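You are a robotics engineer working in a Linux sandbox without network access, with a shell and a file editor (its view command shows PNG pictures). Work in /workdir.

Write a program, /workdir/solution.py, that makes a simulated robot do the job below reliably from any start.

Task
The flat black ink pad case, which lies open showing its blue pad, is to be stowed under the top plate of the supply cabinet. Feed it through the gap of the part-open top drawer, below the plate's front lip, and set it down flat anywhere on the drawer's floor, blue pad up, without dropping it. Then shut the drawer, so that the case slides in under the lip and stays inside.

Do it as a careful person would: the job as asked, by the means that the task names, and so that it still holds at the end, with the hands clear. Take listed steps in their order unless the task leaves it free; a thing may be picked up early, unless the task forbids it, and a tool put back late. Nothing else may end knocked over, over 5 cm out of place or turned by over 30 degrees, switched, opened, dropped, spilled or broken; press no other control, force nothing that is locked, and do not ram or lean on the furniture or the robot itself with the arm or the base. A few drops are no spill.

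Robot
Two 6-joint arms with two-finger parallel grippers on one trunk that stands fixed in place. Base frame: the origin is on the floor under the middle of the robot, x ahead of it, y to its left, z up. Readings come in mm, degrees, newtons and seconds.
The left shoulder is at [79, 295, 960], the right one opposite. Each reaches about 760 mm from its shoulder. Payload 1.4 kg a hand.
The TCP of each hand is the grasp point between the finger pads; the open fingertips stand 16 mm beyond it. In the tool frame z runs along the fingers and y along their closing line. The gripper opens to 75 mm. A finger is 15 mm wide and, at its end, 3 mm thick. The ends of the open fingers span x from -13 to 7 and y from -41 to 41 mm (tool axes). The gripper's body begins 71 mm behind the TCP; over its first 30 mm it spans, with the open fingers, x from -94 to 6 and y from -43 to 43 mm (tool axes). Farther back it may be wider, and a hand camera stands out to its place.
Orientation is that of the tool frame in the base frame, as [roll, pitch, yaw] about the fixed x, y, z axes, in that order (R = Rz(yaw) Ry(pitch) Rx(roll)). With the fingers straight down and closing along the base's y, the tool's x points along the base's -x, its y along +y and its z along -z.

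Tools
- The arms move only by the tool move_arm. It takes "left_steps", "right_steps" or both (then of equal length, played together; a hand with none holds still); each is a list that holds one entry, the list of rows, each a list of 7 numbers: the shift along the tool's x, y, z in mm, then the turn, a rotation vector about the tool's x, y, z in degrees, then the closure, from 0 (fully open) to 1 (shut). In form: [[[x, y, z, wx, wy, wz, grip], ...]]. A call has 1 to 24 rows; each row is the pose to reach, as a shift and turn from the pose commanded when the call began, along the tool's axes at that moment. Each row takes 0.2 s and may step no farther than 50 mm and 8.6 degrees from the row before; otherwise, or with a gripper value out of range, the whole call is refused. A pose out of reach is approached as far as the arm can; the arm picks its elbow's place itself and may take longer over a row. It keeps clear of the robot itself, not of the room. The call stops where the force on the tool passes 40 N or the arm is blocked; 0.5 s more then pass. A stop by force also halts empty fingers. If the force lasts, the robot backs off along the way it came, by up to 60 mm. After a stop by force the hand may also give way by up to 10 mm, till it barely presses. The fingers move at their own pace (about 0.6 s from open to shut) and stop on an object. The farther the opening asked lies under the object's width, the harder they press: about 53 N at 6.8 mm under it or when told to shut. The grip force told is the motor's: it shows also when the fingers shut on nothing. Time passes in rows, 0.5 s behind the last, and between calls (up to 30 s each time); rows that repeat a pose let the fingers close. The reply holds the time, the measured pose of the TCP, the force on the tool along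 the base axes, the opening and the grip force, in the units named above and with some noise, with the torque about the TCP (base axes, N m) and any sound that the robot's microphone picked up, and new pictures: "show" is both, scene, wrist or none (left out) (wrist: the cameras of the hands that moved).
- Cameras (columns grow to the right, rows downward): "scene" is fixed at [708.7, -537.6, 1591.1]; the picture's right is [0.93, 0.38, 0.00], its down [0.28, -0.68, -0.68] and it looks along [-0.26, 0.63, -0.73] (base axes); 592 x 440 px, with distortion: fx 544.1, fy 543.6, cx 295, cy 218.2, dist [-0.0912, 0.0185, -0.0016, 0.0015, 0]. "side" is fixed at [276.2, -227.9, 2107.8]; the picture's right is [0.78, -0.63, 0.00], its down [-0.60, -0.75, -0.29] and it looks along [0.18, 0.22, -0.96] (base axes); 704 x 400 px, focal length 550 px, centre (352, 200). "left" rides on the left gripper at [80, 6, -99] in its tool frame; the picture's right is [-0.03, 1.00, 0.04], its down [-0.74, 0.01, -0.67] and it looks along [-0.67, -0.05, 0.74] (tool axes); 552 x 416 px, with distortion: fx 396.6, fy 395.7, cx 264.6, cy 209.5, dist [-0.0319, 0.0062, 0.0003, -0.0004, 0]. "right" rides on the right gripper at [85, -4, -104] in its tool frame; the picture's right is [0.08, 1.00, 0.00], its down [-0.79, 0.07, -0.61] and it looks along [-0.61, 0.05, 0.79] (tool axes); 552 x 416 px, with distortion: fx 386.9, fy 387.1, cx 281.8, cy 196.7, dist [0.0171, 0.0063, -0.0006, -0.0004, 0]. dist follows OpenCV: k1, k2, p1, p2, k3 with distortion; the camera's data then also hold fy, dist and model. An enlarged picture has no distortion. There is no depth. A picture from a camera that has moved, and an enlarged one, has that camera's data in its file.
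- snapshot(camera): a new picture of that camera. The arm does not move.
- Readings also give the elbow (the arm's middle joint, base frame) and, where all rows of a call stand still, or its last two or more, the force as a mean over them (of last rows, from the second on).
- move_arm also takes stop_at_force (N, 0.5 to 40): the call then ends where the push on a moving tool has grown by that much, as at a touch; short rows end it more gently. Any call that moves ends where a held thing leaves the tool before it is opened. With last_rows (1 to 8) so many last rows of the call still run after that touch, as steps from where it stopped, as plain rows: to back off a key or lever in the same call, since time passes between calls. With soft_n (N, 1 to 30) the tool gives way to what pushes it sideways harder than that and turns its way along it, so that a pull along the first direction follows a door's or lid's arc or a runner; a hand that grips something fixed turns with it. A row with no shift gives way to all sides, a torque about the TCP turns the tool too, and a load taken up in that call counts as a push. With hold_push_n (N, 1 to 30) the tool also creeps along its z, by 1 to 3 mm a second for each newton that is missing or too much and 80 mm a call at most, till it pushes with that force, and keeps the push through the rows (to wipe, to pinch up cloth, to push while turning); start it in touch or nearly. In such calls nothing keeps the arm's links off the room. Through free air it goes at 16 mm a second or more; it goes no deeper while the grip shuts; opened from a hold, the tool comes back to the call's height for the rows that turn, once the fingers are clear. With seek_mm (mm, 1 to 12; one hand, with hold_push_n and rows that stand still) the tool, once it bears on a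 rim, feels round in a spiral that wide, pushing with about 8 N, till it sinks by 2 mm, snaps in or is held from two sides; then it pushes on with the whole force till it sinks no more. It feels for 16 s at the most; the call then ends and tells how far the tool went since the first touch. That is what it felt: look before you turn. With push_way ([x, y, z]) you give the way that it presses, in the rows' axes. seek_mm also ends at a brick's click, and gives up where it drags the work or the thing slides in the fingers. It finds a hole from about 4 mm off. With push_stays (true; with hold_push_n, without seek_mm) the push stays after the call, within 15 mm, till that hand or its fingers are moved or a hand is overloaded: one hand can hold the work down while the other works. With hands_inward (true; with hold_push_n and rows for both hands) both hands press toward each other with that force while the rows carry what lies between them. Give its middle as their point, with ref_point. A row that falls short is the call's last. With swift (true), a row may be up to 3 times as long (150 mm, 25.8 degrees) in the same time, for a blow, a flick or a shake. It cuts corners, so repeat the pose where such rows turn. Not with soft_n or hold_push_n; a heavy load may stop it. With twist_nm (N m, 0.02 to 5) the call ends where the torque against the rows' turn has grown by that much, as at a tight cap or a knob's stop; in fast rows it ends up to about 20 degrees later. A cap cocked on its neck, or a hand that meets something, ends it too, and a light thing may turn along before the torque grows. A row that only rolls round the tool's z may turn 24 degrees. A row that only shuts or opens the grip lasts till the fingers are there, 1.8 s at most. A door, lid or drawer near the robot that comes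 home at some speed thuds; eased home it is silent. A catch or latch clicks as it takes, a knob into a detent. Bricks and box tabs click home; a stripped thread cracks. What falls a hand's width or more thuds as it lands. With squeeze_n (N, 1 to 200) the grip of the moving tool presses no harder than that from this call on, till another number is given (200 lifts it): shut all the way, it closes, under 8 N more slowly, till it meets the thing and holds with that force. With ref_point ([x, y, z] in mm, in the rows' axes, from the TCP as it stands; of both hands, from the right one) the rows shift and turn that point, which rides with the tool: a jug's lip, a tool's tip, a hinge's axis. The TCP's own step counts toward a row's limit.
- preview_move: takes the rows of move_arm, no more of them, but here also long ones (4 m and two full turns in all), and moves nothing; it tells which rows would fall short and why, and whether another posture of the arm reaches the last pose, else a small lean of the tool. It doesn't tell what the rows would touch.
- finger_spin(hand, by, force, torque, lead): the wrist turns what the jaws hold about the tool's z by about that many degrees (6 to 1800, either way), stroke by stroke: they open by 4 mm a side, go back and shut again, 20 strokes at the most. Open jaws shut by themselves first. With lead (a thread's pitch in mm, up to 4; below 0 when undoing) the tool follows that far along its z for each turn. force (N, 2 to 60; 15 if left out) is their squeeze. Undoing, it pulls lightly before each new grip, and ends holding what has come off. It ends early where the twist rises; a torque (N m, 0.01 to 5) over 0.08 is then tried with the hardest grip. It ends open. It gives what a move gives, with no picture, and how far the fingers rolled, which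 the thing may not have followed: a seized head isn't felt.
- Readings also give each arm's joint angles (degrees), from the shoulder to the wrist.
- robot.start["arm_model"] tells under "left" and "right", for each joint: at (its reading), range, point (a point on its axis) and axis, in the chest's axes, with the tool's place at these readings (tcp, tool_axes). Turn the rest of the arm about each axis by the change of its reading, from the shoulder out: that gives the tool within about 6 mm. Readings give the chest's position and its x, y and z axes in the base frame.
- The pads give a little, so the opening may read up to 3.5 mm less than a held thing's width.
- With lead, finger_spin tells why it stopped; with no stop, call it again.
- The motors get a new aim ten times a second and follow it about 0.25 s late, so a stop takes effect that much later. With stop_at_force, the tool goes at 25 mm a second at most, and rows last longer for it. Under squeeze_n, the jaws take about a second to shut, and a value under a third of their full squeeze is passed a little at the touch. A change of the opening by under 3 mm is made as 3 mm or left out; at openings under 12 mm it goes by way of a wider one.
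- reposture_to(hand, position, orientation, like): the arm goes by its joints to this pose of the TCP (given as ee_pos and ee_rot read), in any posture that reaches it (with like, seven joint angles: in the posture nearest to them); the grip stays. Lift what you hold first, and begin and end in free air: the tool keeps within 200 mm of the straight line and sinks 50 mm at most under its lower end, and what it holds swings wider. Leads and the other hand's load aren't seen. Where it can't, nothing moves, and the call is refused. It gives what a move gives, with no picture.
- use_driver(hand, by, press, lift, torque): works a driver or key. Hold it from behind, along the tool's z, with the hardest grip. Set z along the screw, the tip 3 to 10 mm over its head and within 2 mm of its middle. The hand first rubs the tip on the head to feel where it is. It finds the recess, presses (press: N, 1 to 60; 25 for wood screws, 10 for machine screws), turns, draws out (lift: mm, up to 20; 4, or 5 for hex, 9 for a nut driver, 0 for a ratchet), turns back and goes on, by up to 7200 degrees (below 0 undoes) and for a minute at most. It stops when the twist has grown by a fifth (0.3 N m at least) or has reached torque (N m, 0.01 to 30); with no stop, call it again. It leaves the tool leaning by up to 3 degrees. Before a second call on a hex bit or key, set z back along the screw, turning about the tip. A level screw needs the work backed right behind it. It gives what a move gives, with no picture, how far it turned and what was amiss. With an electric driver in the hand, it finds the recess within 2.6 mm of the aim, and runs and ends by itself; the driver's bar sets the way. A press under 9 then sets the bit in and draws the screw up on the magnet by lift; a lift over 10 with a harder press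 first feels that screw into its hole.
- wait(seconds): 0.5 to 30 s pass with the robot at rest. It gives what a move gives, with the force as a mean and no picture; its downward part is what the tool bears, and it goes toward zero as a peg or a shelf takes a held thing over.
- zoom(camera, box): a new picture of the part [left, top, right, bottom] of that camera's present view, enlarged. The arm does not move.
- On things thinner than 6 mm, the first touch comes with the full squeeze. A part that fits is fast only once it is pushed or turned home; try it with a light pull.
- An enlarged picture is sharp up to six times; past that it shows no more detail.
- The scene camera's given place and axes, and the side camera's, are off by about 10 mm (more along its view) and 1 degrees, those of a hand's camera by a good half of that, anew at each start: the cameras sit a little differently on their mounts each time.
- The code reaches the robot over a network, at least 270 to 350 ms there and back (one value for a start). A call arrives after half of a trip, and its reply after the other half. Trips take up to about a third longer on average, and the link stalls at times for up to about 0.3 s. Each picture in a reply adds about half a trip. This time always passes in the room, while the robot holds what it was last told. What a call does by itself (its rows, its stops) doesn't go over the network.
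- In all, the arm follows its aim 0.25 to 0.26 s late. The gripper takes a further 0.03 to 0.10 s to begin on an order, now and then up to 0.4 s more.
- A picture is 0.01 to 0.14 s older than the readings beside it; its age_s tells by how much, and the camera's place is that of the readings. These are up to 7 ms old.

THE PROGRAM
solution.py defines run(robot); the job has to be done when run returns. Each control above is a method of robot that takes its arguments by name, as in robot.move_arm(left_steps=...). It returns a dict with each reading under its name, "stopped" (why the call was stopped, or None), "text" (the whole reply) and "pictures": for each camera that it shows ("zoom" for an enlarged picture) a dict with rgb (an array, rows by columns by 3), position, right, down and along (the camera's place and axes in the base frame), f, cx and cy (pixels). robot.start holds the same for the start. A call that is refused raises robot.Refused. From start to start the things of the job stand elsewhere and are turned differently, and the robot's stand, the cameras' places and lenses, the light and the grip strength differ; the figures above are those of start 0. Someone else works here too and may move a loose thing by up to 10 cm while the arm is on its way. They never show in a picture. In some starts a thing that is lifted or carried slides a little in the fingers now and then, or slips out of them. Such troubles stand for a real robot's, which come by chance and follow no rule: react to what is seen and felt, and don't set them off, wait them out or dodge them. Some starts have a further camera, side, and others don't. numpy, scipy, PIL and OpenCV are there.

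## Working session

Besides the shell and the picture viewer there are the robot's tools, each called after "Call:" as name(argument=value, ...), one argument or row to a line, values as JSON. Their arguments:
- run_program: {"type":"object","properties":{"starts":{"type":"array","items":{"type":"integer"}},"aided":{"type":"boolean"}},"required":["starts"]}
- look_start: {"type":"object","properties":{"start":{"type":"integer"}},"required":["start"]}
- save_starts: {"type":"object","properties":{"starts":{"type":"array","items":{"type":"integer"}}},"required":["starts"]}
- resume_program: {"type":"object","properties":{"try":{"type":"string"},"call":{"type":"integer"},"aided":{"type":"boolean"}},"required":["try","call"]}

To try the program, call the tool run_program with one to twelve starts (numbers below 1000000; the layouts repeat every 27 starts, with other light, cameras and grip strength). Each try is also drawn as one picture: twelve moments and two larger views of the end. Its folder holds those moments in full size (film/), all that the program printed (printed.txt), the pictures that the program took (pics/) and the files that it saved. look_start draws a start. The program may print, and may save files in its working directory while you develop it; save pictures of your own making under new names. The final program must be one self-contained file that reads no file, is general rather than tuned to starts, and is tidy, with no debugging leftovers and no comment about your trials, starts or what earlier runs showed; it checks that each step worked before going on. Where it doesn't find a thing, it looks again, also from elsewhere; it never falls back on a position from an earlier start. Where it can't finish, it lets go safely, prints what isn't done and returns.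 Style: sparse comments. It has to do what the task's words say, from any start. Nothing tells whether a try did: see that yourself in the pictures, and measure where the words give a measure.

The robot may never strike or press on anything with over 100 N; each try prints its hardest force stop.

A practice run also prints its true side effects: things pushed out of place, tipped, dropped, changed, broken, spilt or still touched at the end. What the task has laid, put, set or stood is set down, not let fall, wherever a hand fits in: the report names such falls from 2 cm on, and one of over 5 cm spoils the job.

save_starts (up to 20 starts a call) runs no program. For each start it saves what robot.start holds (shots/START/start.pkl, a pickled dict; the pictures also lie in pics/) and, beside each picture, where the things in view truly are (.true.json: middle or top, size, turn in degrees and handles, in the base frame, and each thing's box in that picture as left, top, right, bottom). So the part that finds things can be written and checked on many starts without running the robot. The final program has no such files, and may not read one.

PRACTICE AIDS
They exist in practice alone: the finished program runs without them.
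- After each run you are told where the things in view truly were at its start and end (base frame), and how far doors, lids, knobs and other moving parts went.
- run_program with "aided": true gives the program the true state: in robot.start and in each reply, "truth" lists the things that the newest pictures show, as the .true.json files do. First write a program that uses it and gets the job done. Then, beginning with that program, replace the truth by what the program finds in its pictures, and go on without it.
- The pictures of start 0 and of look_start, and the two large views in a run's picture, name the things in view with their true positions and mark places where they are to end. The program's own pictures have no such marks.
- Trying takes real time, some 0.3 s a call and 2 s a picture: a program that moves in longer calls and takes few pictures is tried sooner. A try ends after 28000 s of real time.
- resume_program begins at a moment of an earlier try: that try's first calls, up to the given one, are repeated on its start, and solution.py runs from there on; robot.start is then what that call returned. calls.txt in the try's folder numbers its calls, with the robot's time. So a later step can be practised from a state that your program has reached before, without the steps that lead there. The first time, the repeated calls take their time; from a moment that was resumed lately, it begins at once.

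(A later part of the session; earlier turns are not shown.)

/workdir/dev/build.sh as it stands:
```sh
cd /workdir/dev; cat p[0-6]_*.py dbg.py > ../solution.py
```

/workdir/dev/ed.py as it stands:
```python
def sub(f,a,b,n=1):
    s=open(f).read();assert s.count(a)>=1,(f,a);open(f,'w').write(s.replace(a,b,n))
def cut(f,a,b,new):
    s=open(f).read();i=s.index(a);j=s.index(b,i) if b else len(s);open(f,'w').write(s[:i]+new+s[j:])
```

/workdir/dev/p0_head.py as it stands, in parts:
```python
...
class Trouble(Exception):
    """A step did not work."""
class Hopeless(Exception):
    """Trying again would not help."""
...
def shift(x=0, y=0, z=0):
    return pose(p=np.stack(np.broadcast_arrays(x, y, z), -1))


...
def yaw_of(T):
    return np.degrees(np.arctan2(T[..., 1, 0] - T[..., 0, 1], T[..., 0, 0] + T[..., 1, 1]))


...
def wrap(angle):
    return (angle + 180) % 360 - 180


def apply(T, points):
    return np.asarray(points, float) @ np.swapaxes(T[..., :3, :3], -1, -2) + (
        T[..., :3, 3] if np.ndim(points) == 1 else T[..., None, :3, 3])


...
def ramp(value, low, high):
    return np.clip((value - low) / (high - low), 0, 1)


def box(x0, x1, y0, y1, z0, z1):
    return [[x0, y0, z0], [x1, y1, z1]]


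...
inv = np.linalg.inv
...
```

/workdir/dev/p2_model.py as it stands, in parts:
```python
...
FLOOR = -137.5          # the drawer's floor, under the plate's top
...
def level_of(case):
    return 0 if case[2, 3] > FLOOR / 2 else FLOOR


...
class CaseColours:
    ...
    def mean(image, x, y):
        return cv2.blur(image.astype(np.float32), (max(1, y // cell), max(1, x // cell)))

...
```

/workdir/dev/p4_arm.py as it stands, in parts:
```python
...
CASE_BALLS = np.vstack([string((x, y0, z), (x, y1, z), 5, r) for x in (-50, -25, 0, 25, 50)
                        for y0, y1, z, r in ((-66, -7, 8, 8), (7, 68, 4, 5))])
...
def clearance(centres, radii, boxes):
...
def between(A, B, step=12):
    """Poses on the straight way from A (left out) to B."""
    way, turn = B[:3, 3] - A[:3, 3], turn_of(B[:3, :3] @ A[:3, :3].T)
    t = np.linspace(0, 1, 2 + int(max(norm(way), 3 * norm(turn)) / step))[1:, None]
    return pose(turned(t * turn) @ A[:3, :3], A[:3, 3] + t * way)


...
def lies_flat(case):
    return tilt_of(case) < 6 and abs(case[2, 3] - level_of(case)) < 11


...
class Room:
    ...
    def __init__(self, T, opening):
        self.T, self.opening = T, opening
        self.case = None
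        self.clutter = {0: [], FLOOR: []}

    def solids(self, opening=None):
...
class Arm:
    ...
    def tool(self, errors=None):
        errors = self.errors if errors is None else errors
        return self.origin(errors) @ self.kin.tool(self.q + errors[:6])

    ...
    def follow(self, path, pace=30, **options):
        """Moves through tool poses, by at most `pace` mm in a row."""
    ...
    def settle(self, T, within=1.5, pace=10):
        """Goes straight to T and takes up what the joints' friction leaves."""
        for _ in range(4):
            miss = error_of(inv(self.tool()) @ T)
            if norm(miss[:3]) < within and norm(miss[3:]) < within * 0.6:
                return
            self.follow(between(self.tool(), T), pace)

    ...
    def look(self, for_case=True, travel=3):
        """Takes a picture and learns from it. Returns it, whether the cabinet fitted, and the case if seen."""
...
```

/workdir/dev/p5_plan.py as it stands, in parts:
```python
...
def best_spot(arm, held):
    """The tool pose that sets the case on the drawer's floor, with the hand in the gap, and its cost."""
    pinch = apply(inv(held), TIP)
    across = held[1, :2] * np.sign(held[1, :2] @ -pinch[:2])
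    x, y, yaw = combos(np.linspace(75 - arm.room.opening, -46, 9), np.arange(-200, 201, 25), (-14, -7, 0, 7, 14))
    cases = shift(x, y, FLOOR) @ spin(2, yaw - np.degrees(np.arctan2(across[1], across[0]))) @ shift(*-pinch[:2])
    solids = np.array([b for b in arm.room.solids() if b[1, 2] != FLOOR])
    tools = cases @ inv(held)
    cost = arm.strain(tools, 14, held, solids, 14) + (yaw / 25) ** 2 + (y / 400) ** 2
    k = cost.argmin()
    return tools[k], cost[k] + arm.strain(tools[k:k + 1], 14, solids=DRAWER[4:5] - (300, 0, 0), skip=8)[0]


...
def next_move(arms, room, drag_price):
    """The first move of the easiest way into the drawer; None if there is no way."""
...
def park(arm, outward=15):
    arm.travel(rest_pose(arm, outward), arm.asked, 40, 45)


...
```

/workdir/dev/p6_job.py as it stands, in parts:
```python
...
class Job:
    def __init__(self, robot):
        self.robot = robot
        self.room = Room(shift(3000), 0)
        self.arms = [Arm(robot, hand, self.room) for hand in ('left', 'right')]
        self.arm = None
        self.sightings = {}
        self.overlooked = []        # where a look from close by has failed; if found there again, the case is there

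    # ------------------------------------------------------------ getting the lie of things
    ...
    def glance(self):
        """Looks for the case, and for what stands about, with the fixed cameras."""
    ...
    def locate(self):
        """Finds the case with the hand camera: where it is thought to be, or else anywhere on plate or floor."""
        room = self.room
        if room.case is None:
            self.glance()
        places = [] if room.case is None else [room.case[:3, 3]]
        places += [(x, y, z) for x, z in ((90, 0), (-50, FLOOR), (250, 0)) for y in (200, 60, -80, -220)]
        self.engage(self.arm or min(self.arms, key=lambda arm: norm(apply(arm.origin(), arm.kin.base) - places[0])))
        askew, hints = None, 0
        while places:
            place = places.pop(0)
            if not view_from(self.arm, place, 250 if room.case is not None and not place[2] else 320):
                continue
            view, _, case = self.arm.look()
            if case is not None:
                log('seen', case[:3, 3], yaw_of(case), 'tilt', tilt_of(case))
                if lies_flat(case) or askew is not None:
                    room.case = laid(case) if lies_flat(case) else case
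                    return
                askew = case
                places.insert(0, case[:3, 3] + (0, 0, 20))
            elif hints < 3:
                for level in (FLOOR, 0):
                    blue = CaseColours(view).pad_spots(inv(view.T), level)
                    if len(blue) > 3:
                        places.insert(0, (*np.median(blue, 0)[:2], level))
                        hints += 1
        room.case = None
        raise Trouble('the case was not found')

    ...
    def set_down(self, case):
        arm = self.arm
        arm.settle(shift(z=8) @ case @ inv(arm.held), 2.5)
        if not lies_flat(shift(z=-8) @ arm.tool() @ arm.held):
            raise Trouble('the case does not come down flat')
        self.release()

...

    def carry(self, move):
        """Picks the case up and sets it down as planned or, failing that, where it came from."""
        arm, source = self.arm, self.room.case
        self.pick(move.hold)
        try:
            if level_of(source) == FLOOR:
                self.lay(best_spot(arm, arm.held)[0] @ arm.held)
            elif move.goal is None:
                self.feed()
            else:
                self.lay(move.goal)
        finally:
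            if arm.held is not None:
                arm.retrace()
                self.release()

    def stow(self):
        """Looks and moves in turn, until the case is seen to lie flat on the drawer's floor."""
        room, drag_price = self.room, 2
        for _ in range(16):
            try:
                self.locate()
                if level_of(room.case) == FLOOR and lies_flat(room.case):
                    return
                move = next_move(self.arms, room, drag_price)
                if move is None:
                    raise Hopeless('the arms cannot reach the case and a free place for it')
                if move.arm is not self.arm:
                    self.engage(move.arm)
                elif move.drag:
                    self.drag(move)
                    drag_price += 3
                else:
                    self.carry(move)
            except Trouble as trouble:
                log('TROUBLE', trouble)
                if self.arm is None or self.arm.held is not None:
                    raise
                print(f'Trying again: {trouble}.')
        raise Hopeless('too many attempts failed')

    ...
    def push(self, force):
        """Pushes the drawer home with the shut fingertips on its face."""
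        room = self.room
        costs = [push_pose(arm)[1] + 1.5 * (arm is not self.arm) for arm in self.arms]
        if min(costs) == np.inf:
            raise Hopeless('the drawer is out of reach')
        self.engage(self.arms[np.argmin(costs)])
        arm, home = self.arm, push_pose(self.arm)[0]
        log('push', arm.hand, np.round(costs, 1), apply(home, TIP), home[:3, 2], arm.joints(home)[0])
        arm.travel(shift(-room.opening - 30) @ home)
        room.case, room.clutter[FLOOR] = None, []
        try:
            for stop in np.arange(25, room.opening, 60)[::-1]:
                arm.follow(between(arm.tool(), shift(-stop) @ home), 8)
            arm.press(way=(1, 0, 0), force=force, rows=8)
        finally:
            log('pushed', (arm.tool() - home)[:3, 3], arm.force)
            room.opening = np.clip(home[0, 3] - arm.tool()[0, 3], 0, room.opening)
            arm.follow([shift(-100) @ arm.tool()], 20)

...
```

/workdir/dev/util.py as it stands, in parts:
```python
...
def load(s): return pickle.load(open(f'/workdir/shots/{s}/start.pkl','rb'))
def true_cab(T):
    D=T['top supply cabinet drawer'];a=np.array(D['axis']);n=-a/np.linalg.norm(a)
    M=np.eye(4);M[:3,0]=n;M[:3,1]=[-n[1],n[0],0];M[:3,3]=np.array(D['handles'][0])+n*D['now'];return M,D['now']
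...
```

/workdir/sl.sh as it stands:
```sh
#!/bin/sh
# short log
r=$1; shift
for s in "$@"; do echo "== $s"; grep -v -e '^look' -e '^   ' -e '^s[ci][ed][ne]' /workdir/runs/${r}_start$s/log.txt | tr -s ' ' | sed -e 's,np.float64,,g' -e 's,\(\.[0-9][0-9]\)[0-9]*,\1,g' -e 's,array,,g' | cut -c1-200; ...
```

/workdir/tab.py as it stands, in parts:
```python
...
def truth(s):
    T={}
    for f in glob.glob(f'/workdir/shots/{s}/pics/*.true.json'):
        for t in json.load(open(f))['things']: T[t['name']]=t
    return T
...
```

Call:
run_program(
  starts=[0,1,2,3,4,5,6,8,9,25,12,13],
)

```text
start 0: the program ran to its end; ended at 149 s after 74 calls; force stops 1, the hardest at 40 N; side effects: none; picture: runs/027_start0/film.png
truly, at the start (base frame, mm): ink pad middle [645.0, 187.0, 909.0], turned 49.0 degrees; top supply cabinet drawer inside top [722.0, 149.0, 764.0], turned -45.0 degrees; top supply cabinet drawer middle [675.0, 103.0, 782.0], slid to 185.0 (shut 0.0, open 475.0); roll of clear tape middle [556.0, 257.0, 775.0], turned 115.0 degrees
truly, at the end (base frame, mm): ink pad middle [779.0, 202.0, 772.0], turned 45.0 degrees; top supply cabinet drawer middle [806.0, 233.0, 782.0], slid to -0.0 (shut 0.0, open 475.0)
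truly, parts that move: top supply cabinet drawer slides from 0 (shut) to 475 (open) mm: 185 at the start, -0 to 185 on the way, -0 at the end; second supply cabinet drawer slides from 0 (shut) to 475 (open) mm: 0 at the start, 0 to 0 on the way, 0 at the end; third supply cabinet drawer slides from 0 (shut) to 475 (open) mm: 0 at the start, 0 to 0 on the way, 0 at the end
Trying again: the case slipped out of the fingers.

start 1: the program ran to its end; ended at 152 s after 73 calls; force stops 0; side effects: none; picture: runs/027_start1/film.png
truly, at the start (base frame, mm): ink pad middle [519.0, 310.0, 902.0], turned -49.0 degrees; top supply cabinet drawer middle [650.0, 66.0, 775.0], slid to 211.3 (shut 0.0, open 475.0); roll of clear tape middle [558.0, 210.0, 769.0], turned 88.0 degrees
truly, at the end (base frame, mm): ink pad middle [766.0, 186.0, 765.0], turned -139.0 degrees; top supply cabinet drawer middle [791.0, 223.0, 775.0], slid to -0.0 (shut 0.0, open 475.0); rubber stamp middle [696.0, 346.0, 933.0], turned 48.0 degrees
truly, parts that move: top supply cabinet drawer slides from 0 (shut) to 475 (open) mm: 211.3 at the start, -0 to 211.3 on the way, -0 at the end; second supply cabinet drawer slides from 0 (shut) to 475 (open) mm: 0 at the start, 0 to 0 on the way, 0 at the end; third supply cabinet drawer slides from 0 (shut) to 475 (open) mm: 0 at the start, 0 to 0 on the way, 0 at the end
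Trying again: the case slipped out of the fingers.

start 2: the program ran to its end; ended at 125 s after 60 calls; force stops 0; side effects: none; picture: runs/027_start2/film.png
truly, at the start (base frame, mm): ink pad middle [566.0, 49.0, 907.0], turned 112.0 degrees; top supply cabinet drawer inside top [629.0, 0.0, 761.0], turned -46.0 degrees; top supply cabinet drawer middle [581.0, -46.0, 780.0], slid to 200.8 (shut 0.0, open 475.0)
truly, at the end (base frame, mm): ink pad middle [758.0, -8.0, 769.0], turned 44.0 degrees; top supply cabinet drawer middle [725.0, 94.0, 780.0], slid to 0.2 (shut 0.0, open 475.0)
truly, parts that move: top supply cabinet drawer slides from 0 (shut) to 475 (open) mm: 200.8 at the start, 0 to 200.8 on the way, 0.2 at the end; second supply cabinet drawer slides from 0 (shut) to 475 (open) mm: 0 at the start, 0 to 0 on the way, 0 at the end; third supply cabinet drawer slides from 0 (shut) to 475 (open) mm: 0 at the start, 0 to 0 on the way, 0 at the end
Trying again: the case slipped out of the fingers.

start 3: the program ran to its end; ended at 100 s after 45 calls; force stops 0; side effects: none; picture: runs/027_start3/film.png
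truly, at the start (base frame, mm): ink pad middle [481.0, 175.0, 914.0], turned 86.0 degrees; top supply cabinet drawer inside top [628.0, 14.0, 768.0], turned -47.0 degrees; top supply cabinet drawer middle [580.0, -31.0, 787.0], slid to 198.8 (shut 0.0, open 475.0); roll of clear tape middle [502.0, 122.0, 780.0], turned 83.0 degrees
truly, at the end (base frame, mm): ink pad middle [649.0, 47.0, 776.0], turned 43.0 degrees; top supply cabinet drawer middle [726.0, 104.0, 787.0], slid to 0.1 (shut 0.0, open 475.0); rubber stamp middle [694.0, 179.0, 945.0], turned 43.0 degrees; roll of clear tape middle [650.0, 259.0, 780.0], turned 83.0 degrees
truly, parts that move: top supply cabinet drawer slides from 0 (shut) to 475 (open) mm: 198.8 at the start, 0 to 198.8 on the way, 0.1 at the end; second supply cabinet drawer slides from 0 (shut) to 475 (open) mm: 0 at the start, 0 to 0 on the way, 0 at the end; third supply cabinet drawer slides from 0 (shut) to 475 (open) mm: 0 at the start, 0 to 0 on the way, 0 at the end
Trying again: the case slipped out of the fingers.

start 4: the program ran to its end; ended at 119 s after 57 calls; force stops 0; side effects: none; picture: runs/027_start4/film.png
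truly, at the start (base frame, mm): ink pad middle [595.0, 298.0, 898.0], turned 71.0 degrees; top supply cabinet drawer inside top [746.0, 241.0, 752.0], turned -41.0 degrees; top supply cabinet drawer middle [702.0, 191.0, 771.0], slid to 168.5 (shut 0.0, open 475.0)
truly, at the end (base frame, mm): ink pad middle [761.0, 275.0, 760.0], turned 47.0 degrees; top supply cabinet drawer middle [813.0, 317.0, 771.0], slid to -0.0 (shut 0.0, open 475.0)
truly, parts that move: top supply cabinet drawer slides from 0 (shut) to 475 (open) mm: 168.5 at the start, -0 to 168.5 on the way, -0 at the end; second supply cabinet drawer slides from 0 (shut) to 475 (open) mm: 0 at the start, 0 to 0 on the way, 0 at the end; notebook cover turns from 0 (shut) to 185 (open) degrees: -0 at the start, -0 to -0 on the way, -0 at the end; third supply cabinet drawer slides from 0 (shut) to 475 (open) mm: 0 at the start, 0 to 0 on the way, 0 at the end
Trying again: the case is not seen where it was.
Trying again: the case slipped out of the fingers.

start 5: the program ran to its end; ended at 111 s after 51 calls; force stops 0; side effects: none; picture: runs/027_start5/film.png
truly, at the start (base frame, mm): ink pad middle [476.0, 168.0, 902.0], turned -93.0 degrees; top supply cabinet drawer inside top [632.0, -20.0, 756.0], turned -49.0 degrees; top supply cabinet drawer middle [582.0, -63.0, 775.0], slid to 194.8 (shut 0.0, open 475.0); roll of clear tape middle [510.0, 92.0, 768.0], turned 81.0 degrees
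truly, at the end (base frame, mm): ink pad middle [683.0, 50.0, 764.0], turned -146.0 degrees; top supply cabinet drawer middle [730.0, 64.0, 775.0], slid to 0.0 (shut 0.0, open 475.0)
truly, parts that move: top supply cabinet drawer slides from 0 (shut) to 475 (open) mm: 194.8 at the start, 0 to 194.8 on the way, 0 at the end; second supply cabinet drawer slides from 0 (shut) to 475 (open) mm: 0 at the start, 0 to 0 on the way, 0 at the end; third supply cabinet drawer slides from 0 (shut) to 475 (open) mm: 0 at the start, 0 to 0 on the way, 0 at the end
Trying again: the case slipped out of the fingers.

start 6: the program ran to its end; ended at 200 s after 104 calls; force stops 0; side effects: none; picture: runs/027_start6/film.png
truly, at the start (base frame, mm): ink pad middle [520.0, 312.0, 905.0], turned -20.0 degrees; top supply cabinet drawer inside top [670.0, 158.0, 760.0], turned -42.0 degrees; top supply cabinet drawer middle [625.0, 109.0, 778.0], slid to 211.5 (shut 0.0, open 475.0); roll of clear tape middle [533.0, 253.0, 772.0], turned 88.0 degrees
truly, at the end (base frame, mm): ink pad middle [738.0, 238.0, 768.0], turned -132.0 degrees; top supply cabinet drawer middle [766.0, 266.0, 778.0], slid to -0.0 (shut 0.0, open 475.0); rubber stamp middle [717.0, 347.0, 936.0], turned 48.0 degrees; roll of clear tape middle [675.0, 412.0, 772.0], turned 88.0 degrees
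truly, parts that move: top supply cabinet drawer slides from 0 (shut) to 475 (open) mm: 211.5 at the start, -0 to 211.5 on the way, -0 at the end; second supply cabinet drawer slides from 0 (shut) to 475 (open) mm: 0 at the start, 0 to 0 on the way, 0 at the end; third supply cabinet drawer slides from 0 (shut) to 475 (open) mm: 0 at the start, 0 to 0 on the way, 0 at the end
Trying again: the case slipped out of the fingers.

start 8: the program ran to its end; ended at 125 s after 58 calls; force stops 0; side effects: none; picture: runs/027_start8/film.png
truly, at the start (base frame, mm): ink pad middle [655.0, 211.0, 903.0], turned 127.0 degrees; top supply cabinet drawer inside top [799.0, 102.0, 758.0], turned -46.0 degrees; top supply cabinet drawer middle [752.0, 55.0, 776.0], slid to 185.0 (shut 0.0, open 475.0)
truly, at the end (base frame, mm): ink pad middle [851.0, 177.0, 766.0], turned 133.0 degrees; top supply cabinet drawer middle [885.0, 184.0, 776.0], slid to -0.0 (shut 0.0, open 475.0)
truly, parts that move: top supply cabinet drawer slides from 0 (shut) to 475 (open) mm: 185 at the start, -0 to 185 on the way, -0 at the end; second supply cabinet drawer slides from 0 (shut) to 475 (open) mm: 0 at the start, 0 to 0 on the way, 0 at the end; third supply cabinet drawer slides from 0 (shut) to 475 (open) mm: 0 at the start, 0 to 0 on the way, 0 at the end
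Trying again: the case is not seen where it was.
Trying again: the case slipped out of the fingers.

start 9: the program ran to its end; ended at 121 s after 56 calls; force stops 0; side effects: none; picture: runs/027_start9/film.png
truly, at the start (base frame, mm): ink pad middle [616.0, 280.0, 905.0], turned 89.0 degrees; top supply cabinet drawer middle [720.0, 100.0, 777.0], slid to 185.0 (shut 0.0, open 475.0)
truly, at the end (base frame, mm): ink pad middle [826.0, 181.0, 767.0], turned 44.0 degrees; top supply cabinet drawer middle [854.0, 228.0, 777.0], slid to 0.1 (shut 0.0, open 475.0)
truly, parts that move: top supply cabinet drawer slides from 0 (shut) to 475 (open) mm: 185 at the start, -0 to 185 on the way, 0.1 at the end; second supply cabinet drawer slides from 0 (shut) to 475 (open) mm: 0 at the start, 0 to 0 on the way, 0 at the end; third supply cabinet drawer slides from 0 (shut) to 475 (open) mm: 0 at the start, 0 to 0 on the way, 0 at the end
Trying again: the case is not seen where it was.
Trying again: the case slipped out of the fingers.

start 25: the program ran to its end; ended at 99 s after 44 calls; force stops 0; side effects: ink pad was dropped, not set down; picture: runs/027_start25/film.png
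truly, at the start (base frame, mm): ink pad middle [451.0, 394.0, 914.0], turned 104.0 degrees; top supply cabinet drawer inside top [591.0, 401.0, 768.0], turned -6.0 degrees; top supply cabinet drawer middle [584.0, 335.0, 787.0], slid to 202.7 (shut 0.0, open 475.0); roll of clear tape middle [425.0, 398.0, 780.0], turned 124.0 degrees
truly, at the end (base frame, mm): ink pad middle [574.0, 433.0, 776.0], turned 84.0 degrees; top supply cabinet drawer middle [605.0, 537.0, 787.0], slid to -0.0 (shut 0.0, open 475.0); roll of clear tape middle [446.0, 601.0, 780.0], turned 124.0 degrees; rubber stamp middle [630.0, 561.0, 945.0], turned 84.0 degrees
truly, parts that move: top supply cabinet drawer slides from 0 (shut) to 475 (open) mm: 202.7 at the start, -0 to 202.7 on the way, -0 at the end; second supply cabinet drawer slides from 0 (shut) to 475 (open) mm: 0 at the start, 0 to 0 on the way, 0 at the end; third supply cabinet drawer slides from 0 (shut) to 475 (open) mm: 0 at the start, 0 to 0 on the way, 0 at the end
Trying again: the case is not seen where it was.
Trying again: the case slipped out of the fingers.

start 12: the program ran to its end; ended at 102 s after 49 calls; force stops 0; side effects: none; picture: runs/027_start12/film.png
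truly, at the start (base frame, mm): ink pad middle [403.0, 674.0, 903.0], turned -65.0 degrees; top supply cabinet drawer inside top [556.0, 652.0, 757.0], turned -2.0 degrees; top supply cabinet drawer middle [554.0, 585.0, 776.0], slid to 196.3 (shut 0.0, open 475.0); roll of clear tape middle [390.0, 636.0, 769.0], turned 128.0 degrees; rubber stamp middle [399.0, 813.0, 934.0], turned 88.0 degrees
truly, at the end (base frame, mm): ink pad middle [550.0, 735.0, 765.0], turned -91.0 degrees; top supply cabinet drawer middle [559.0, 781.0, 776.0], slid to -0.0 (shut 0.0, open 475.0); packing carton middle [480.0, -675.0, 1034.0], turned 88.0 degrees
truly, parts that move: top supply cabinet drawer slides from 0 (shut) to 475 (open) mm: 196.3 at the start, -0 to 196.3 on the way, -0 at the end; second supply cabinet drawer slides from 0 (shut) to 475 (open) mm: 0 at the start, 0 to 0 on the way, 0 at the end; third supply cabinet drawer slides from 0 (shut) to 475 (open) mm: 0 at the start, 0 to 0 on the way, 0 at the end
Trying again: the case slipped out of the fingers.

start 13: the program ran to its end; ended at 135 s after 67 calls; force stops 0; side effects: none; picture: runs/027_start13/film.png
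truly, at the start (base frame, mm): ink pad middle [571.0, 330.0, 906.0], turned 39.0 degrees; top supply cabinet drawer middle [653.0, 140.0, 779.0], slid to 219.2 (shut 0.0, open 475.0); roll of clear tape middle [553.0, 280.0, 772.0], turned 91.0 degrees
truly, at the end (base frame, mm): ink pad middle [787.0, 265.0, 768.0], turned 51.0 degrees; top supply cabinet drawer middle [790.0, 311.0, 779.0], slid to -0.0 (shut 0.0, open 475.0); rubber stamp middle [681.0, 434.0, 937.0], turned 51.0 degrees
truly, parts that move: top supply cabinet drawer slides from 0 (shut) to 475 (open) mm: 219.2 at the start, -0 to 219.2 on the way, -0 at the end; second supply cabinet drawer slides from 0 (shut) to 475 (open) mm: 0 at the start, 0 to 0 on the way, 0 at the end; third supply cabinet drawer slides from 0 (shut) to 475 (open) mm: 0 at the start, 0 to 0 on the way, 0 at the end
Trying again: the case slipped out of the fingers.
```

```bash
cd /workdir && grep INJECT runs/027_start*/log.txt; sh sl.sh 027 0 1 6 5; grep -B8 -A3 '!!' runs/027_start0/log.txt | cut -c1-220; grep -n -i force runs/027_start0/calls.txt | head; sed -n 18,34p runs/027_start0/calls.txt | cut -c1-200
```

```text
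runs/027_start0/log.txt:INJECT 8 [67.3 78.3  8.1]
runs/027_start1/log.txt:INJECT 8 [103.6 262.3  10.8]
runs/027_start12/log.txt:INJECT -75 [ -30.1    9.5 -120.1]
runs/027_start13/log.txt:INJECT 8 [ 91.  189.   10.3]
runs/027_start2/log.txt:INJECT -75 [ -31.7 -102.4 -109.7]
runs/027_start25/log.txt:INJECT 28 [-95.2  20.9  32.1]
runs/027_start3/log.txt:INJECT -30 [-83.9  15.1 -49. ]
runs/027_start4/log.txt:INJECT -75 [ -15.9   -0.2 -108. ]
runs/027_start5/log.txt:INJECT -75 [ -27.4   19.  -116.6]
runs/027_start6/log.txt:INJECT 8 [ 81.9 215.9  12.8]
runs/027_start8/log.txt:INJECT -75 [ -1.7  17.9 -98.4]
runs/027_start9/log.txt:INJECT -75 [ -27.3  -20.4 -121.9]
== 0
seen [68.7 78.5 0.9] 3.97 tilt 0.52
plan 0.8 left [-54. 24. 2.] 36 None
touch [ 2.9 -5.3 3.5] [ 4.6 -5.3 4.7]
grip 1.9
INJECT 8 [67.3 78.3 8.1]
TROUBLE the case slipped out of the fingers
seen [69.3 81.1 0.1] 3.72 tilt 1.0
plan 0.8 left [-54. 24. 2.] 36 None
touch [ 0.7 -3.7 2.7] [ 1.6 -2.8 3.9]
grip 1.9
spot [ -70.1 25. -132.5] 0.07 0.34 10.0
down [ -12. -4.4 -133.5] 2.06 [-0.2 1.2 3.2]
seen [ -12.7 -3.8 -139.9] -0.23 tilt 1.28
push left [0.5 1.7] [ 10. -1.7 -61.8] [ 0.9 -0.5 0. ] [-31.1 66.8 83.3 -56.7 -47.1 -1.6]
!! 67 stopped in row 8 (left hand): the force on the tool passed its limit at 40 N (the readings are from after the stop); the commanded pose is now the measured one left joints allow a turn about the
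pushed [ 3.9 -2.3 -5.1] [-9.8 10. 5. ]
opening 1.57
end time 148.4 calls 72
== 1
seen [102.6 258.3 -1.2] -96.88 tilt 0.71
plan 1.2 left [54. 24. 2.] 36 None
touch [3.8 4.2 4.8] [ 1. -3.7 4.5]
grip 1.9
INJECT 8 [103.6 262.3 10.8]
TROUBLE the case slipped out of the fingers
seen [101.3 256.4 -1.5] -96.79 tilt 0.7
plan 1.3 left [54. 24. 2.] 36 None
touch [3.3 4.4 4.3] [ 1.4 -2.9 4.8]
grip 1.9
spot [-103.3 -25. -132.7] 0.25 0.43 5.0
down [ -45.5 -9.2 -134.1] 1.03 [-0.6 2.7 2.1]
seen [ -48.1 -7.4 -138.5] 173.37 tilt 0.87
push left [0.7 1.7] [ 10. -1.7 -61.8] [ 0.9 -0.5 0. ] [-34.9 66.3 86.2 -64.7 -52. 1.5]
pushed [ 7.8 1.8 -3.8] [-10.1 6.3 -0.6]
opening 2.41
end time 151.9 calls 71
== 6
seen [ 87.9 216.7 -1.5] -67.75 tilt 3.14
plan 3.4 left [-54. 24. 2.] 21 (([ 90., 240.]), -88)
touch [0.9 1.1 2.5] [ 3.9 -6.1 4.4]
grip 1.8
INJECT 8 [ 81.9 215.9 12.8]
TROUBLE the case slipped out of the fingers
seen [ 86.3 212.7 -6.3] -68.18 tilt 3.04
plan 3.4 left [-54. 24. 2.] 21 (([ 90., 240.]), -88)
touch [0.9 0.6 2.3] [ 4.9 -4.6 5. ]
grip 1.8
down [ 93.4 237.8 -0.1] 1.07 [ 4.8 -3.9 4.4]
seen [ 96.7 233.4 -1.9] -88.52 tilt 1.25
plan 0.7 left [54. 24. 2.] 29 None
touch [-0. 2.6 5.3] [ 2.8 -7.1 6. ]
grip 1.8
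spot [ -92.3 -25. -132.4] 0.07 0.36 0.0
down [ -35.4 -5.5 -131.5] 2.1 [-0.4 -0.3 4. ]
seen [ -39.4 2.9 -138.6] -179.95 tilt 0.98
push left [0.6 1.7] [ 9.9 68.5 -62.8] [ 0.9 -0.5 -0.2] [-32.1 46.5 114.7 -54.2 -50.1 20.3]
pushed [5.9 6. 3.6] [-11.3 6.4 0.1]
opening 3.3
end time 200.1 calls 102
== 5
seen [ 93.5 241.9 -0.7] -133.75 tilt 0.4
plan 0.9 left [54. 24. 2.] 36 None
touch [3.1 6.1 5.2] [ 0.7 -0.6 4. ]
grip 1.9
spot [ -84.8 0. -131.5] 0.14 0.35 10.0
INJECT -75 [ -27.4 19. -116.6]
TROUBLE the case slipped out of the fingers
seen [ -26.6 17. -137.4] 173.04 tilt 1.32
push right [inf 1.8] [ 8.7 -72. -73.6] [ 1. 0. -0.2] [ 8.1 52.1 106.1 -51.5 -33.1 -10. ]
pushed [ 5.5 -0.2 3. ] [-17.5 5.4 7.1]
opening 3.29
end time 110.6 calls 49
   held [101] [104] [-0.  -0.4 -0.1  0.1  0.  -0. ]
   cabinet [0 0] [0 0] [0. 0. 0. 0. 0. 0. 0.] 0.0 
down [ -12.    -4.4 -133.5] 2.06 [-0.2  1.2  3.2]
look 11 call 61
   case 1.47 0.97 [155, 62, 178]
   cabinet [151  85] [156  85] [ 2.8  0.5 -2.   0.8 -0.1 -0.1 -0.8] 2.2 
seen [ -12.7   -3.8 -139.9] -0.23 tilt 1.28
push left [0.5 1.7] [ 10.   -1.7 -61.8] [ 0.9 -0.5  0. ] [-31.1  66.8  83.3 -56.7 -47.1  -1.6]
!! 67 stopped in row 8 (left hand): the force on the tool passed its limit at 40 N (the readings are from after the stop); the commanded pose is now the measured one left joints allow a turn about the tool's z of: [120.0
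pushed [ 3.9 -2.3 -5.1] [-9.8 10.   5. ]
look 12 call 71
   cabinet [154  82] [154  82] [ 0.1 -1.3  1.9  0.   0.  -0.2  1.6] 0.2 
18 36.6 s move_arm
19 37.7 s move_arm
20 39.3 s move_arm
21 41.0 s move_arm
22 41.7 s snapshot
23 44.6 s move_arm
24 46.4 s move_arm
25 47.5 s move_arm
26 51.7 s move_arm
27 53.7 s move_arm
28 54.9 s move_arm
29 57.8 s move_arm
30 58.9 s move_arm
31 62.0 s move_arm
32 63.1 s move_arm
33 64.2 s move_arm
34 65.2 s move_arm
```

```bash
cd /workdir/dev; python3 - <<'E'
from ed import *
sub('p6_job.py','''            for stop in np.arange(25, room.opening, 60)[::-1]:
                arm.follow(between(arm.tool(), shift(-stop) @ home), 8)
''','''            for stop in np.arange(25, room.opening, 60)[::-1]:
                arm.follow(between(arm.tool(), shift(-stop) @ home), 8)
            arm.follow(between(arm.tool(), shift(-2) @ home), 3)
''')
E
sh build.sh; cat > x_things.py <<'E'
from t_plan import *
import collections
D=collections.defaultdict(list)
for s in range(100):
    Tr=truth(s);M,o=true_cab(Tr);M=M@shift(26,0,101.3)
    for k,v in Tr.items():
        if 'centre' in v:
            c=apply(inv(M),np.array(v['centre']))
            if -300<c[0]<600 and abs(c[1])<320 and c[2]>-160 and 'drawer' not in k: D[k].append([s,*(c+(o*(c[2]<-20),0,0)),o,wrap(v.get('yaw',0)-yaw_of(M)),*v['size']])
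for k,v in D.items():
    v=np.array(v);print(k,len(v));print(v.min(0),v.max(0))
    if len(v)<25:print(v)
E
python3 x_things.py
```

```text
ink pad 100
[   0.    60.    25.8    7.7  149.8 -153.4  110.   144.    16. ] [ 99.  121.7 262.4   8.7 221.9 122.6 110.  144.   16. ]
roll of clear tape 55
[   0.   210.7  114.3 -126.3  150.1  -18.5  106.   106.    24. ] [  99.   326.2  194.9 -125.3  221.5   81.2  106.   106.    24. ]
rubber stamp 14
[ 12.  245.  -42.   38.7 150.8  -0.6  62.   30.   78. ] [ 98.  246.6 162.6  39.7 221.9   0.4  62.   30.   78. ]
[[ 12.  245.  162.1  38.7 196.3  -0.3  62.   30.   78. ]
 [ 20.  245.9  -8.2  38.7 150.8   0.3  62.   30.   78. ]
 [ 21.  246.4   2.2  38.7 211.6  -0.6  62.   30.   78. ]
 [ 23.  245.8 -12.8  38.7 212.1   0.4  62.   30.   78. ]
 [ 28.  245.2 154.4  39.7 169.    0.2  62.   30.   78. ]
 [ 37.  245.4  52.7  38.7 152.9   0.2  62.   30.   78. ]
 [ 38.  245.8   2.4  38.7 206.2  -0.4  62.   30.   78. ]
 [ 48.  246.6   2.1  38.7 218.4  -0.6  62.   30.   78. ]
 [ 54.  245.  -42.   38.7 185.    0.   62.   30.   78. ]
 [ 66.  246.4 160.7  39.7 185.   -0.4  62.   30.   78. ]
 [ 67.  246.3 162.6  38.7 198.   -0.1  62.   30.   78. ]
 [ 77.  245.6 -12.8  39.7 206.3   0.4  62.   30.   78. ]
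 [ 95.  246.1 -15.   38.7 221.9   0.   62.   30.   78. ]
 [ 98.  246.    9.8  39.7 198.    0.3  62.   30.   78. ]]
pen 5
[  15.   339.   -46.  -133.3  152.9   78.   142.    12.    10. ] [  95.   345.4    2.3 -132.3  221.9   92.   142.    12.    10. ]
[[  15.   345.4    0.1 -133.3  215.9   78.4  142.    12.    10. ]
 [  37.   345.3   -0.3 -133.3  152.9   78.2  142.    12.    10. ]
 [  54.   339.   -46.  -132.3  185.    92.   142.    12.    10. ]
 [  77.   345.     2.3 -132.3  206.3   78.4  142.    12.    10. ]
 [  95.   345.     1.  -132.3  221.9   78.   142.    12.    10. ]]
```

```bash
cd /workdir/dev; cat > x_tape.py <<'E'
from t_plan import *
import re
tape={}
for s in range(100):
    Tr=truth(s);M,o=true_cab(Tr);M=M@shift(26,0,101.3)
    if 'roll of clear tape' in Tr: tape.setdefault(s%27,[]).append(apply(inv(M),np.array(Tr['roll of clear tape']['centre']))+(o,0,0))
print({k:np.round(np.mean(v,0)[:2]).tolist() for k,v in sorted(tape.items())})
for d in sorted(glob.glob('/workdir/runs/%s_start*'%sys.argv[1])):
    s=int(d.split('start')[1]);last=None
    for f in sorted(glob.glob(d+'/look*.pkl')):
        st=pickle.load(open(f,'rb'))
        if st['case'] is not None and st['case'][2,3]<-60:last=st
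    if last is None or s%27 not in tape:continue
    t=np.mean(tape[s%27],0)-(last['opening'],0,0)
    gap=clearance(apply(inv(last['case']),t[None]),np.array([53]),[box(-55,55,-72,72,-50,50)])
    C=np.array(last['clutter'][FLOOR]).reshape(-1,2,3)
    ring=t+np.c_[np.cos(np.arange(24)/24*6.283),np.sin(np.arange(24)/24*6.283),np.zeros(24)]*50
    cov=(clearance(ring[:,None],np.array([0]),C)<8).mean() if len(C) else 0
    other=[c[:,:2].round().tolist() for c in C if clearance(t[None],np.array([53]),[c])>10]
    print(d[-11:],'tape',t[:2].round(),'gap',round(gap),'covered %.1f'%cov,'plate',len(last['clutter'][0]),other or '')
E
python3 x_tape.py '02[3-7]'; grep -h held ../runs/02[2-6]_start*/log.txt | tr -d '[]' | awk '$2/($3>80?$3:80)<=0.6{printf "%s/%s ",$2,$3}'
```

```text
{0: [242.0, 195.0], 1: [262.0, 171.0], 2: [258.0, 147.0], 3: [266.0, 164.0], 4: [265.0, 166.0], 5: [264.0, 165.0], 6: [252.0, 156.0], 7: [244.0, 152.0], 9: [265.0, 165.0], 10: [258.0, 153.0], 11: [266.0, 164.0], 12: [264.0, 166.0], 13: [265.0, 166.0], 14: [266.0, 164.0], 15: [265.0, 165.0], 16: [248.0, 142.0], 17: [265.0, 165.0], 18: [295.0, 158.0], 19: [265.0, 164.0], 20: [266.0, 165.0], 22: [265.0, 165.0], 23: [265.0, 166.0], 25: [265.0, 165.0], 26: [266.0, 164.0]}
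023_start10 tape [ 65. 153.] gap 37 covered 0.2 plate 4 
023_start11 tape [ 87. 164.] gap 75 covered 1.0 plate 4 
023_start12 tape [ 67. 166.] gap 46 covered 1.0 plate 4 
023_start13 tape [ 42. 166.] gap 68 covered 0.5 plate 5 
023_start14 tape [ 90. 164.] gap 77 covered 1.0 plate 4 [[[141.0, -66.0], [165.0, 10.0]], [[141.0, -66.0], [165.0, -14.0]], [[153.0, -18.0], [165.0, 10.0]]]
023_start15 tape [ 46. 165.] gap 57 covered 1.0 plate 4 
023_start23 tape [ 47. 166.] gap 74 covered 0.9 plate 4 
023_start41 tape [ 45. 164.] gap 67 covered 1.0 plate 4 
/023_start7 tape [ 56. 152.] gap 57 covered 0.5 plate 6 
/023_start9 tape [ 75. 165.] gap 81 covered 0.6 plate 5 
023_start97 tape [ 60. 142.] gap 72 covered 0.6 plate 4 
024_start25 tape [ 61. 165.] gap 68 covered 0.2 plate 1 
024_start26 tape [ 66. 164.] gap 67 covered 0.6 plate 5 
024_start30 tape [ 96. 164.] gap 57 covered 0.3 plate 4 
024_start50 tape [ 79. 166.] gap 129 covered 0.4 plate 4 
024_start61 tape [ 89. 152.] gap 15 covered 0.3 plate 4 
024_start69 tape [ 78. 165.] gap 21 covered 0.5 plate 6 
024_start72 tape [139. 158.] gap 59 covered 0.5 plate 4 
024_start94 tape [ 77. 166.] gap 10 covered 0.2 plate 4 
024_start96 tape [ 91. 165.] gap 41 covered 0.6 plate 4 [[[148.0, -46.0], [164.0, -2.0]]]
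026_start63 tape [105. 165.] gap 100 covered 0.5 plate 4 
026_start86 tape [ 44. 165.] gap 68 covered 1.0 plate 4 [[[96.0, -70.0], [124.0, 22.0]], [[96.0, -58.0], [124.0, 22.0]]]
/027_start0 tape [ 55. 195.] gap 75 covered 0.5 plate 4 
/027_start1 tape [ 47. 171.] gap 66 covered 1.0 plate 5 
027_start12 tape [ 66. 166.] gap 38 covered 1.0 plate 4 
027_start13 tape [ 43. 166.] gap 70 covered 0.5 plate 5 
/027_start2 tape [ 57. 147.] gap 122 covered 1.0 plate 4 
027_start25 tape [ 63. 165.] gap 70 covered 0.2 plate 2 
/027_start3 tape [ 64. 164.] gap 70 covered 0.3 plate 4 
/027_start5 tape [ 66. 165.] gap 35 covered 0.4 plate 4 
/027_start6 tape [ 37. 156.] gap 38 covered 1.0 plate 4 
/027_start9 tape [ 73. 165.] gap 61 covered 0.6 plate 5 
42/42 44/44 40/42 39/41 9/16 9/14 9/16 9/15 48/49 47/48 33/39 35/39 31/48 38/55 44/80 48/52 27/40 26/39 36/39 36/39 
```

```bash
cd /workdir/dev; python3 - <<'E'
from ed import *
sub('p5_plan.py','''    k = cost.argmin()
    return tools[k], cost[k] +''','''    cost += ramp(-clearance(apply(cases, CASE_BALLS[:, :3]), CASE_BALLS[:, 3], arm.room.clutter[FLOOR]), -80, 0)
    cost += sum(3 * ramp(-np.abs(cases[:, 1, 3] - shunned), -80, 0) for shunned in arm.room.shunned)
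    k = cost.argmin()
    return tools[k], cost[k] +''')
sub('p4_arm.py','''        self.clutter = {0: [], FLOOR: []}
''','''        self.clutter = {0: [], FLOOR: []}       # boxes around the things on the plate and in the drawer
        self.shunned = []                       # where along the gap the case did not go down well
''')
cut('p6_job.py','''        arm.look()
        for part in np.split''','''    def carry(''','''        arm.look()
        self.room.shunned.append(spot[1, 3])
        for part in np.split(cases, (4, 8)):
            arm.settle(part[0] @ inv(arm.held), 2.5)
            arm.follow(part[1:] @ inv(arm.held), 10)
            arm.look()
        self.set_down(spot)

''')
sub('p4_arm.py','# where along the gap the case did not go down well','# places along the gap that have been tried')
cut('p6_job.py','''    def stow(self):''','''                if move.arm is not''','''    def rethink(self):
        """Where no move is found, has all looked at afresh before giving up."""
        self.dead_ends += 1
        if self.dead_ends > 2:
            raise Hopeless('the arms cannot reach the case and a free place for it')
        if self.dead_ends > 1:
            self.room.clutter = {0: [], FLOOR: []}
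            park(self.arm)
            self.glance()
        raise Trouble('no way into the drawer was found')

    def stow(self):
        """Looks and moves in turn, until the case is seen to lie flat on the drawer's floor."""
        room, drag_price = self.room, 2
        for _ in range(20):
            try:
                self.locate()
                if level_of(room.case) == FLOOR and lies_flat(room.case):
                    return
                move = next_move(self.arms, room, drag_price)
                if move is None:
                    self.rethink()
''')
sub('p6_job.py','                if move.arm is not self.arm','                elif move.arm is not self.arm')
sub('p6_job.py','''        self.sightings = {}
''','''        self.sightings = {}
        self.dead_ends = 0
''')
E
sh build.sh; time python3 t_plan.py "range(100)" 8
```

```text
19 yaw3 o175 d684 t1 13.2 right  [-54.  24.   2.] 60 (array([62., 10.]), 112)
20 yaw51 o151 d551 t2 8.6 left drag [-34.4  23.6   4.1] 30 (array([ 90., 194.]), -110)
37 yaw46 o153 d635 t1 10.7 left drag [-37.1  30.7   5.3] 40 (array([ 90., 194.]), -130)
38 yaw-87 o206 d777 t0 9.6 right drag [-33.4  39.5   8.2] 58 (array([ 120., -174.]), 98)
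39 yaw-47 o164 d910 t0 80
40 yaw6 o185 d725 t0 12.6 left drag [-35.4  32.5   5.7] 58 (array([  90., -174.]), -12)
41 yaw-45 o220 d687 t1 8.1 left  [-28.   70.5   2. ] 60 (array([  62., -220.]), -20)
50 yaw46 o185 d644 t1 9.0 left  [-28.   70.5   2. ] 41 (array([120., 148.]), 1)
63 yaw-46 o156 d813 t1 26.9 right drag [-46.9 -34.2  16.8] 67 (array([  90., -174.]), 45)
69 yaw47 o185 d648 t0 9.7 left drag [-26.4  29.4   5.5] 48 (array([ 90., 194.]), -142)
72 yaw48 o154 d649 t1 9.0 left drag [-26.6  26.2   5.5] 48 (array([ 90., 194.]), -122)
86 yaw-95 o220 d806 t1 27.0 right drag [45.1 68.5  5.8] 62 (array([ 90., -82.]), -133)
94 yaw6 o185 d725 t0 11.7 left drag [-35.4  32.5   5.7] 58 (array([  90., -174.]), -12)
96 yaw47 o172 d648 t1 13.6 left drag [-26.4  29.4   5.5] 48 (array([ 90., 194.]), -142)
99 yaw48 o150 d649 t1 10.6 left drag [-26.6  26.2   5.5] 48 (array([ 90., 194.]), -122)
[1.8 2.7 5.5 9.6] 0
real	0m58.180s
user	1m50.736s
sys	0m2.951s
```

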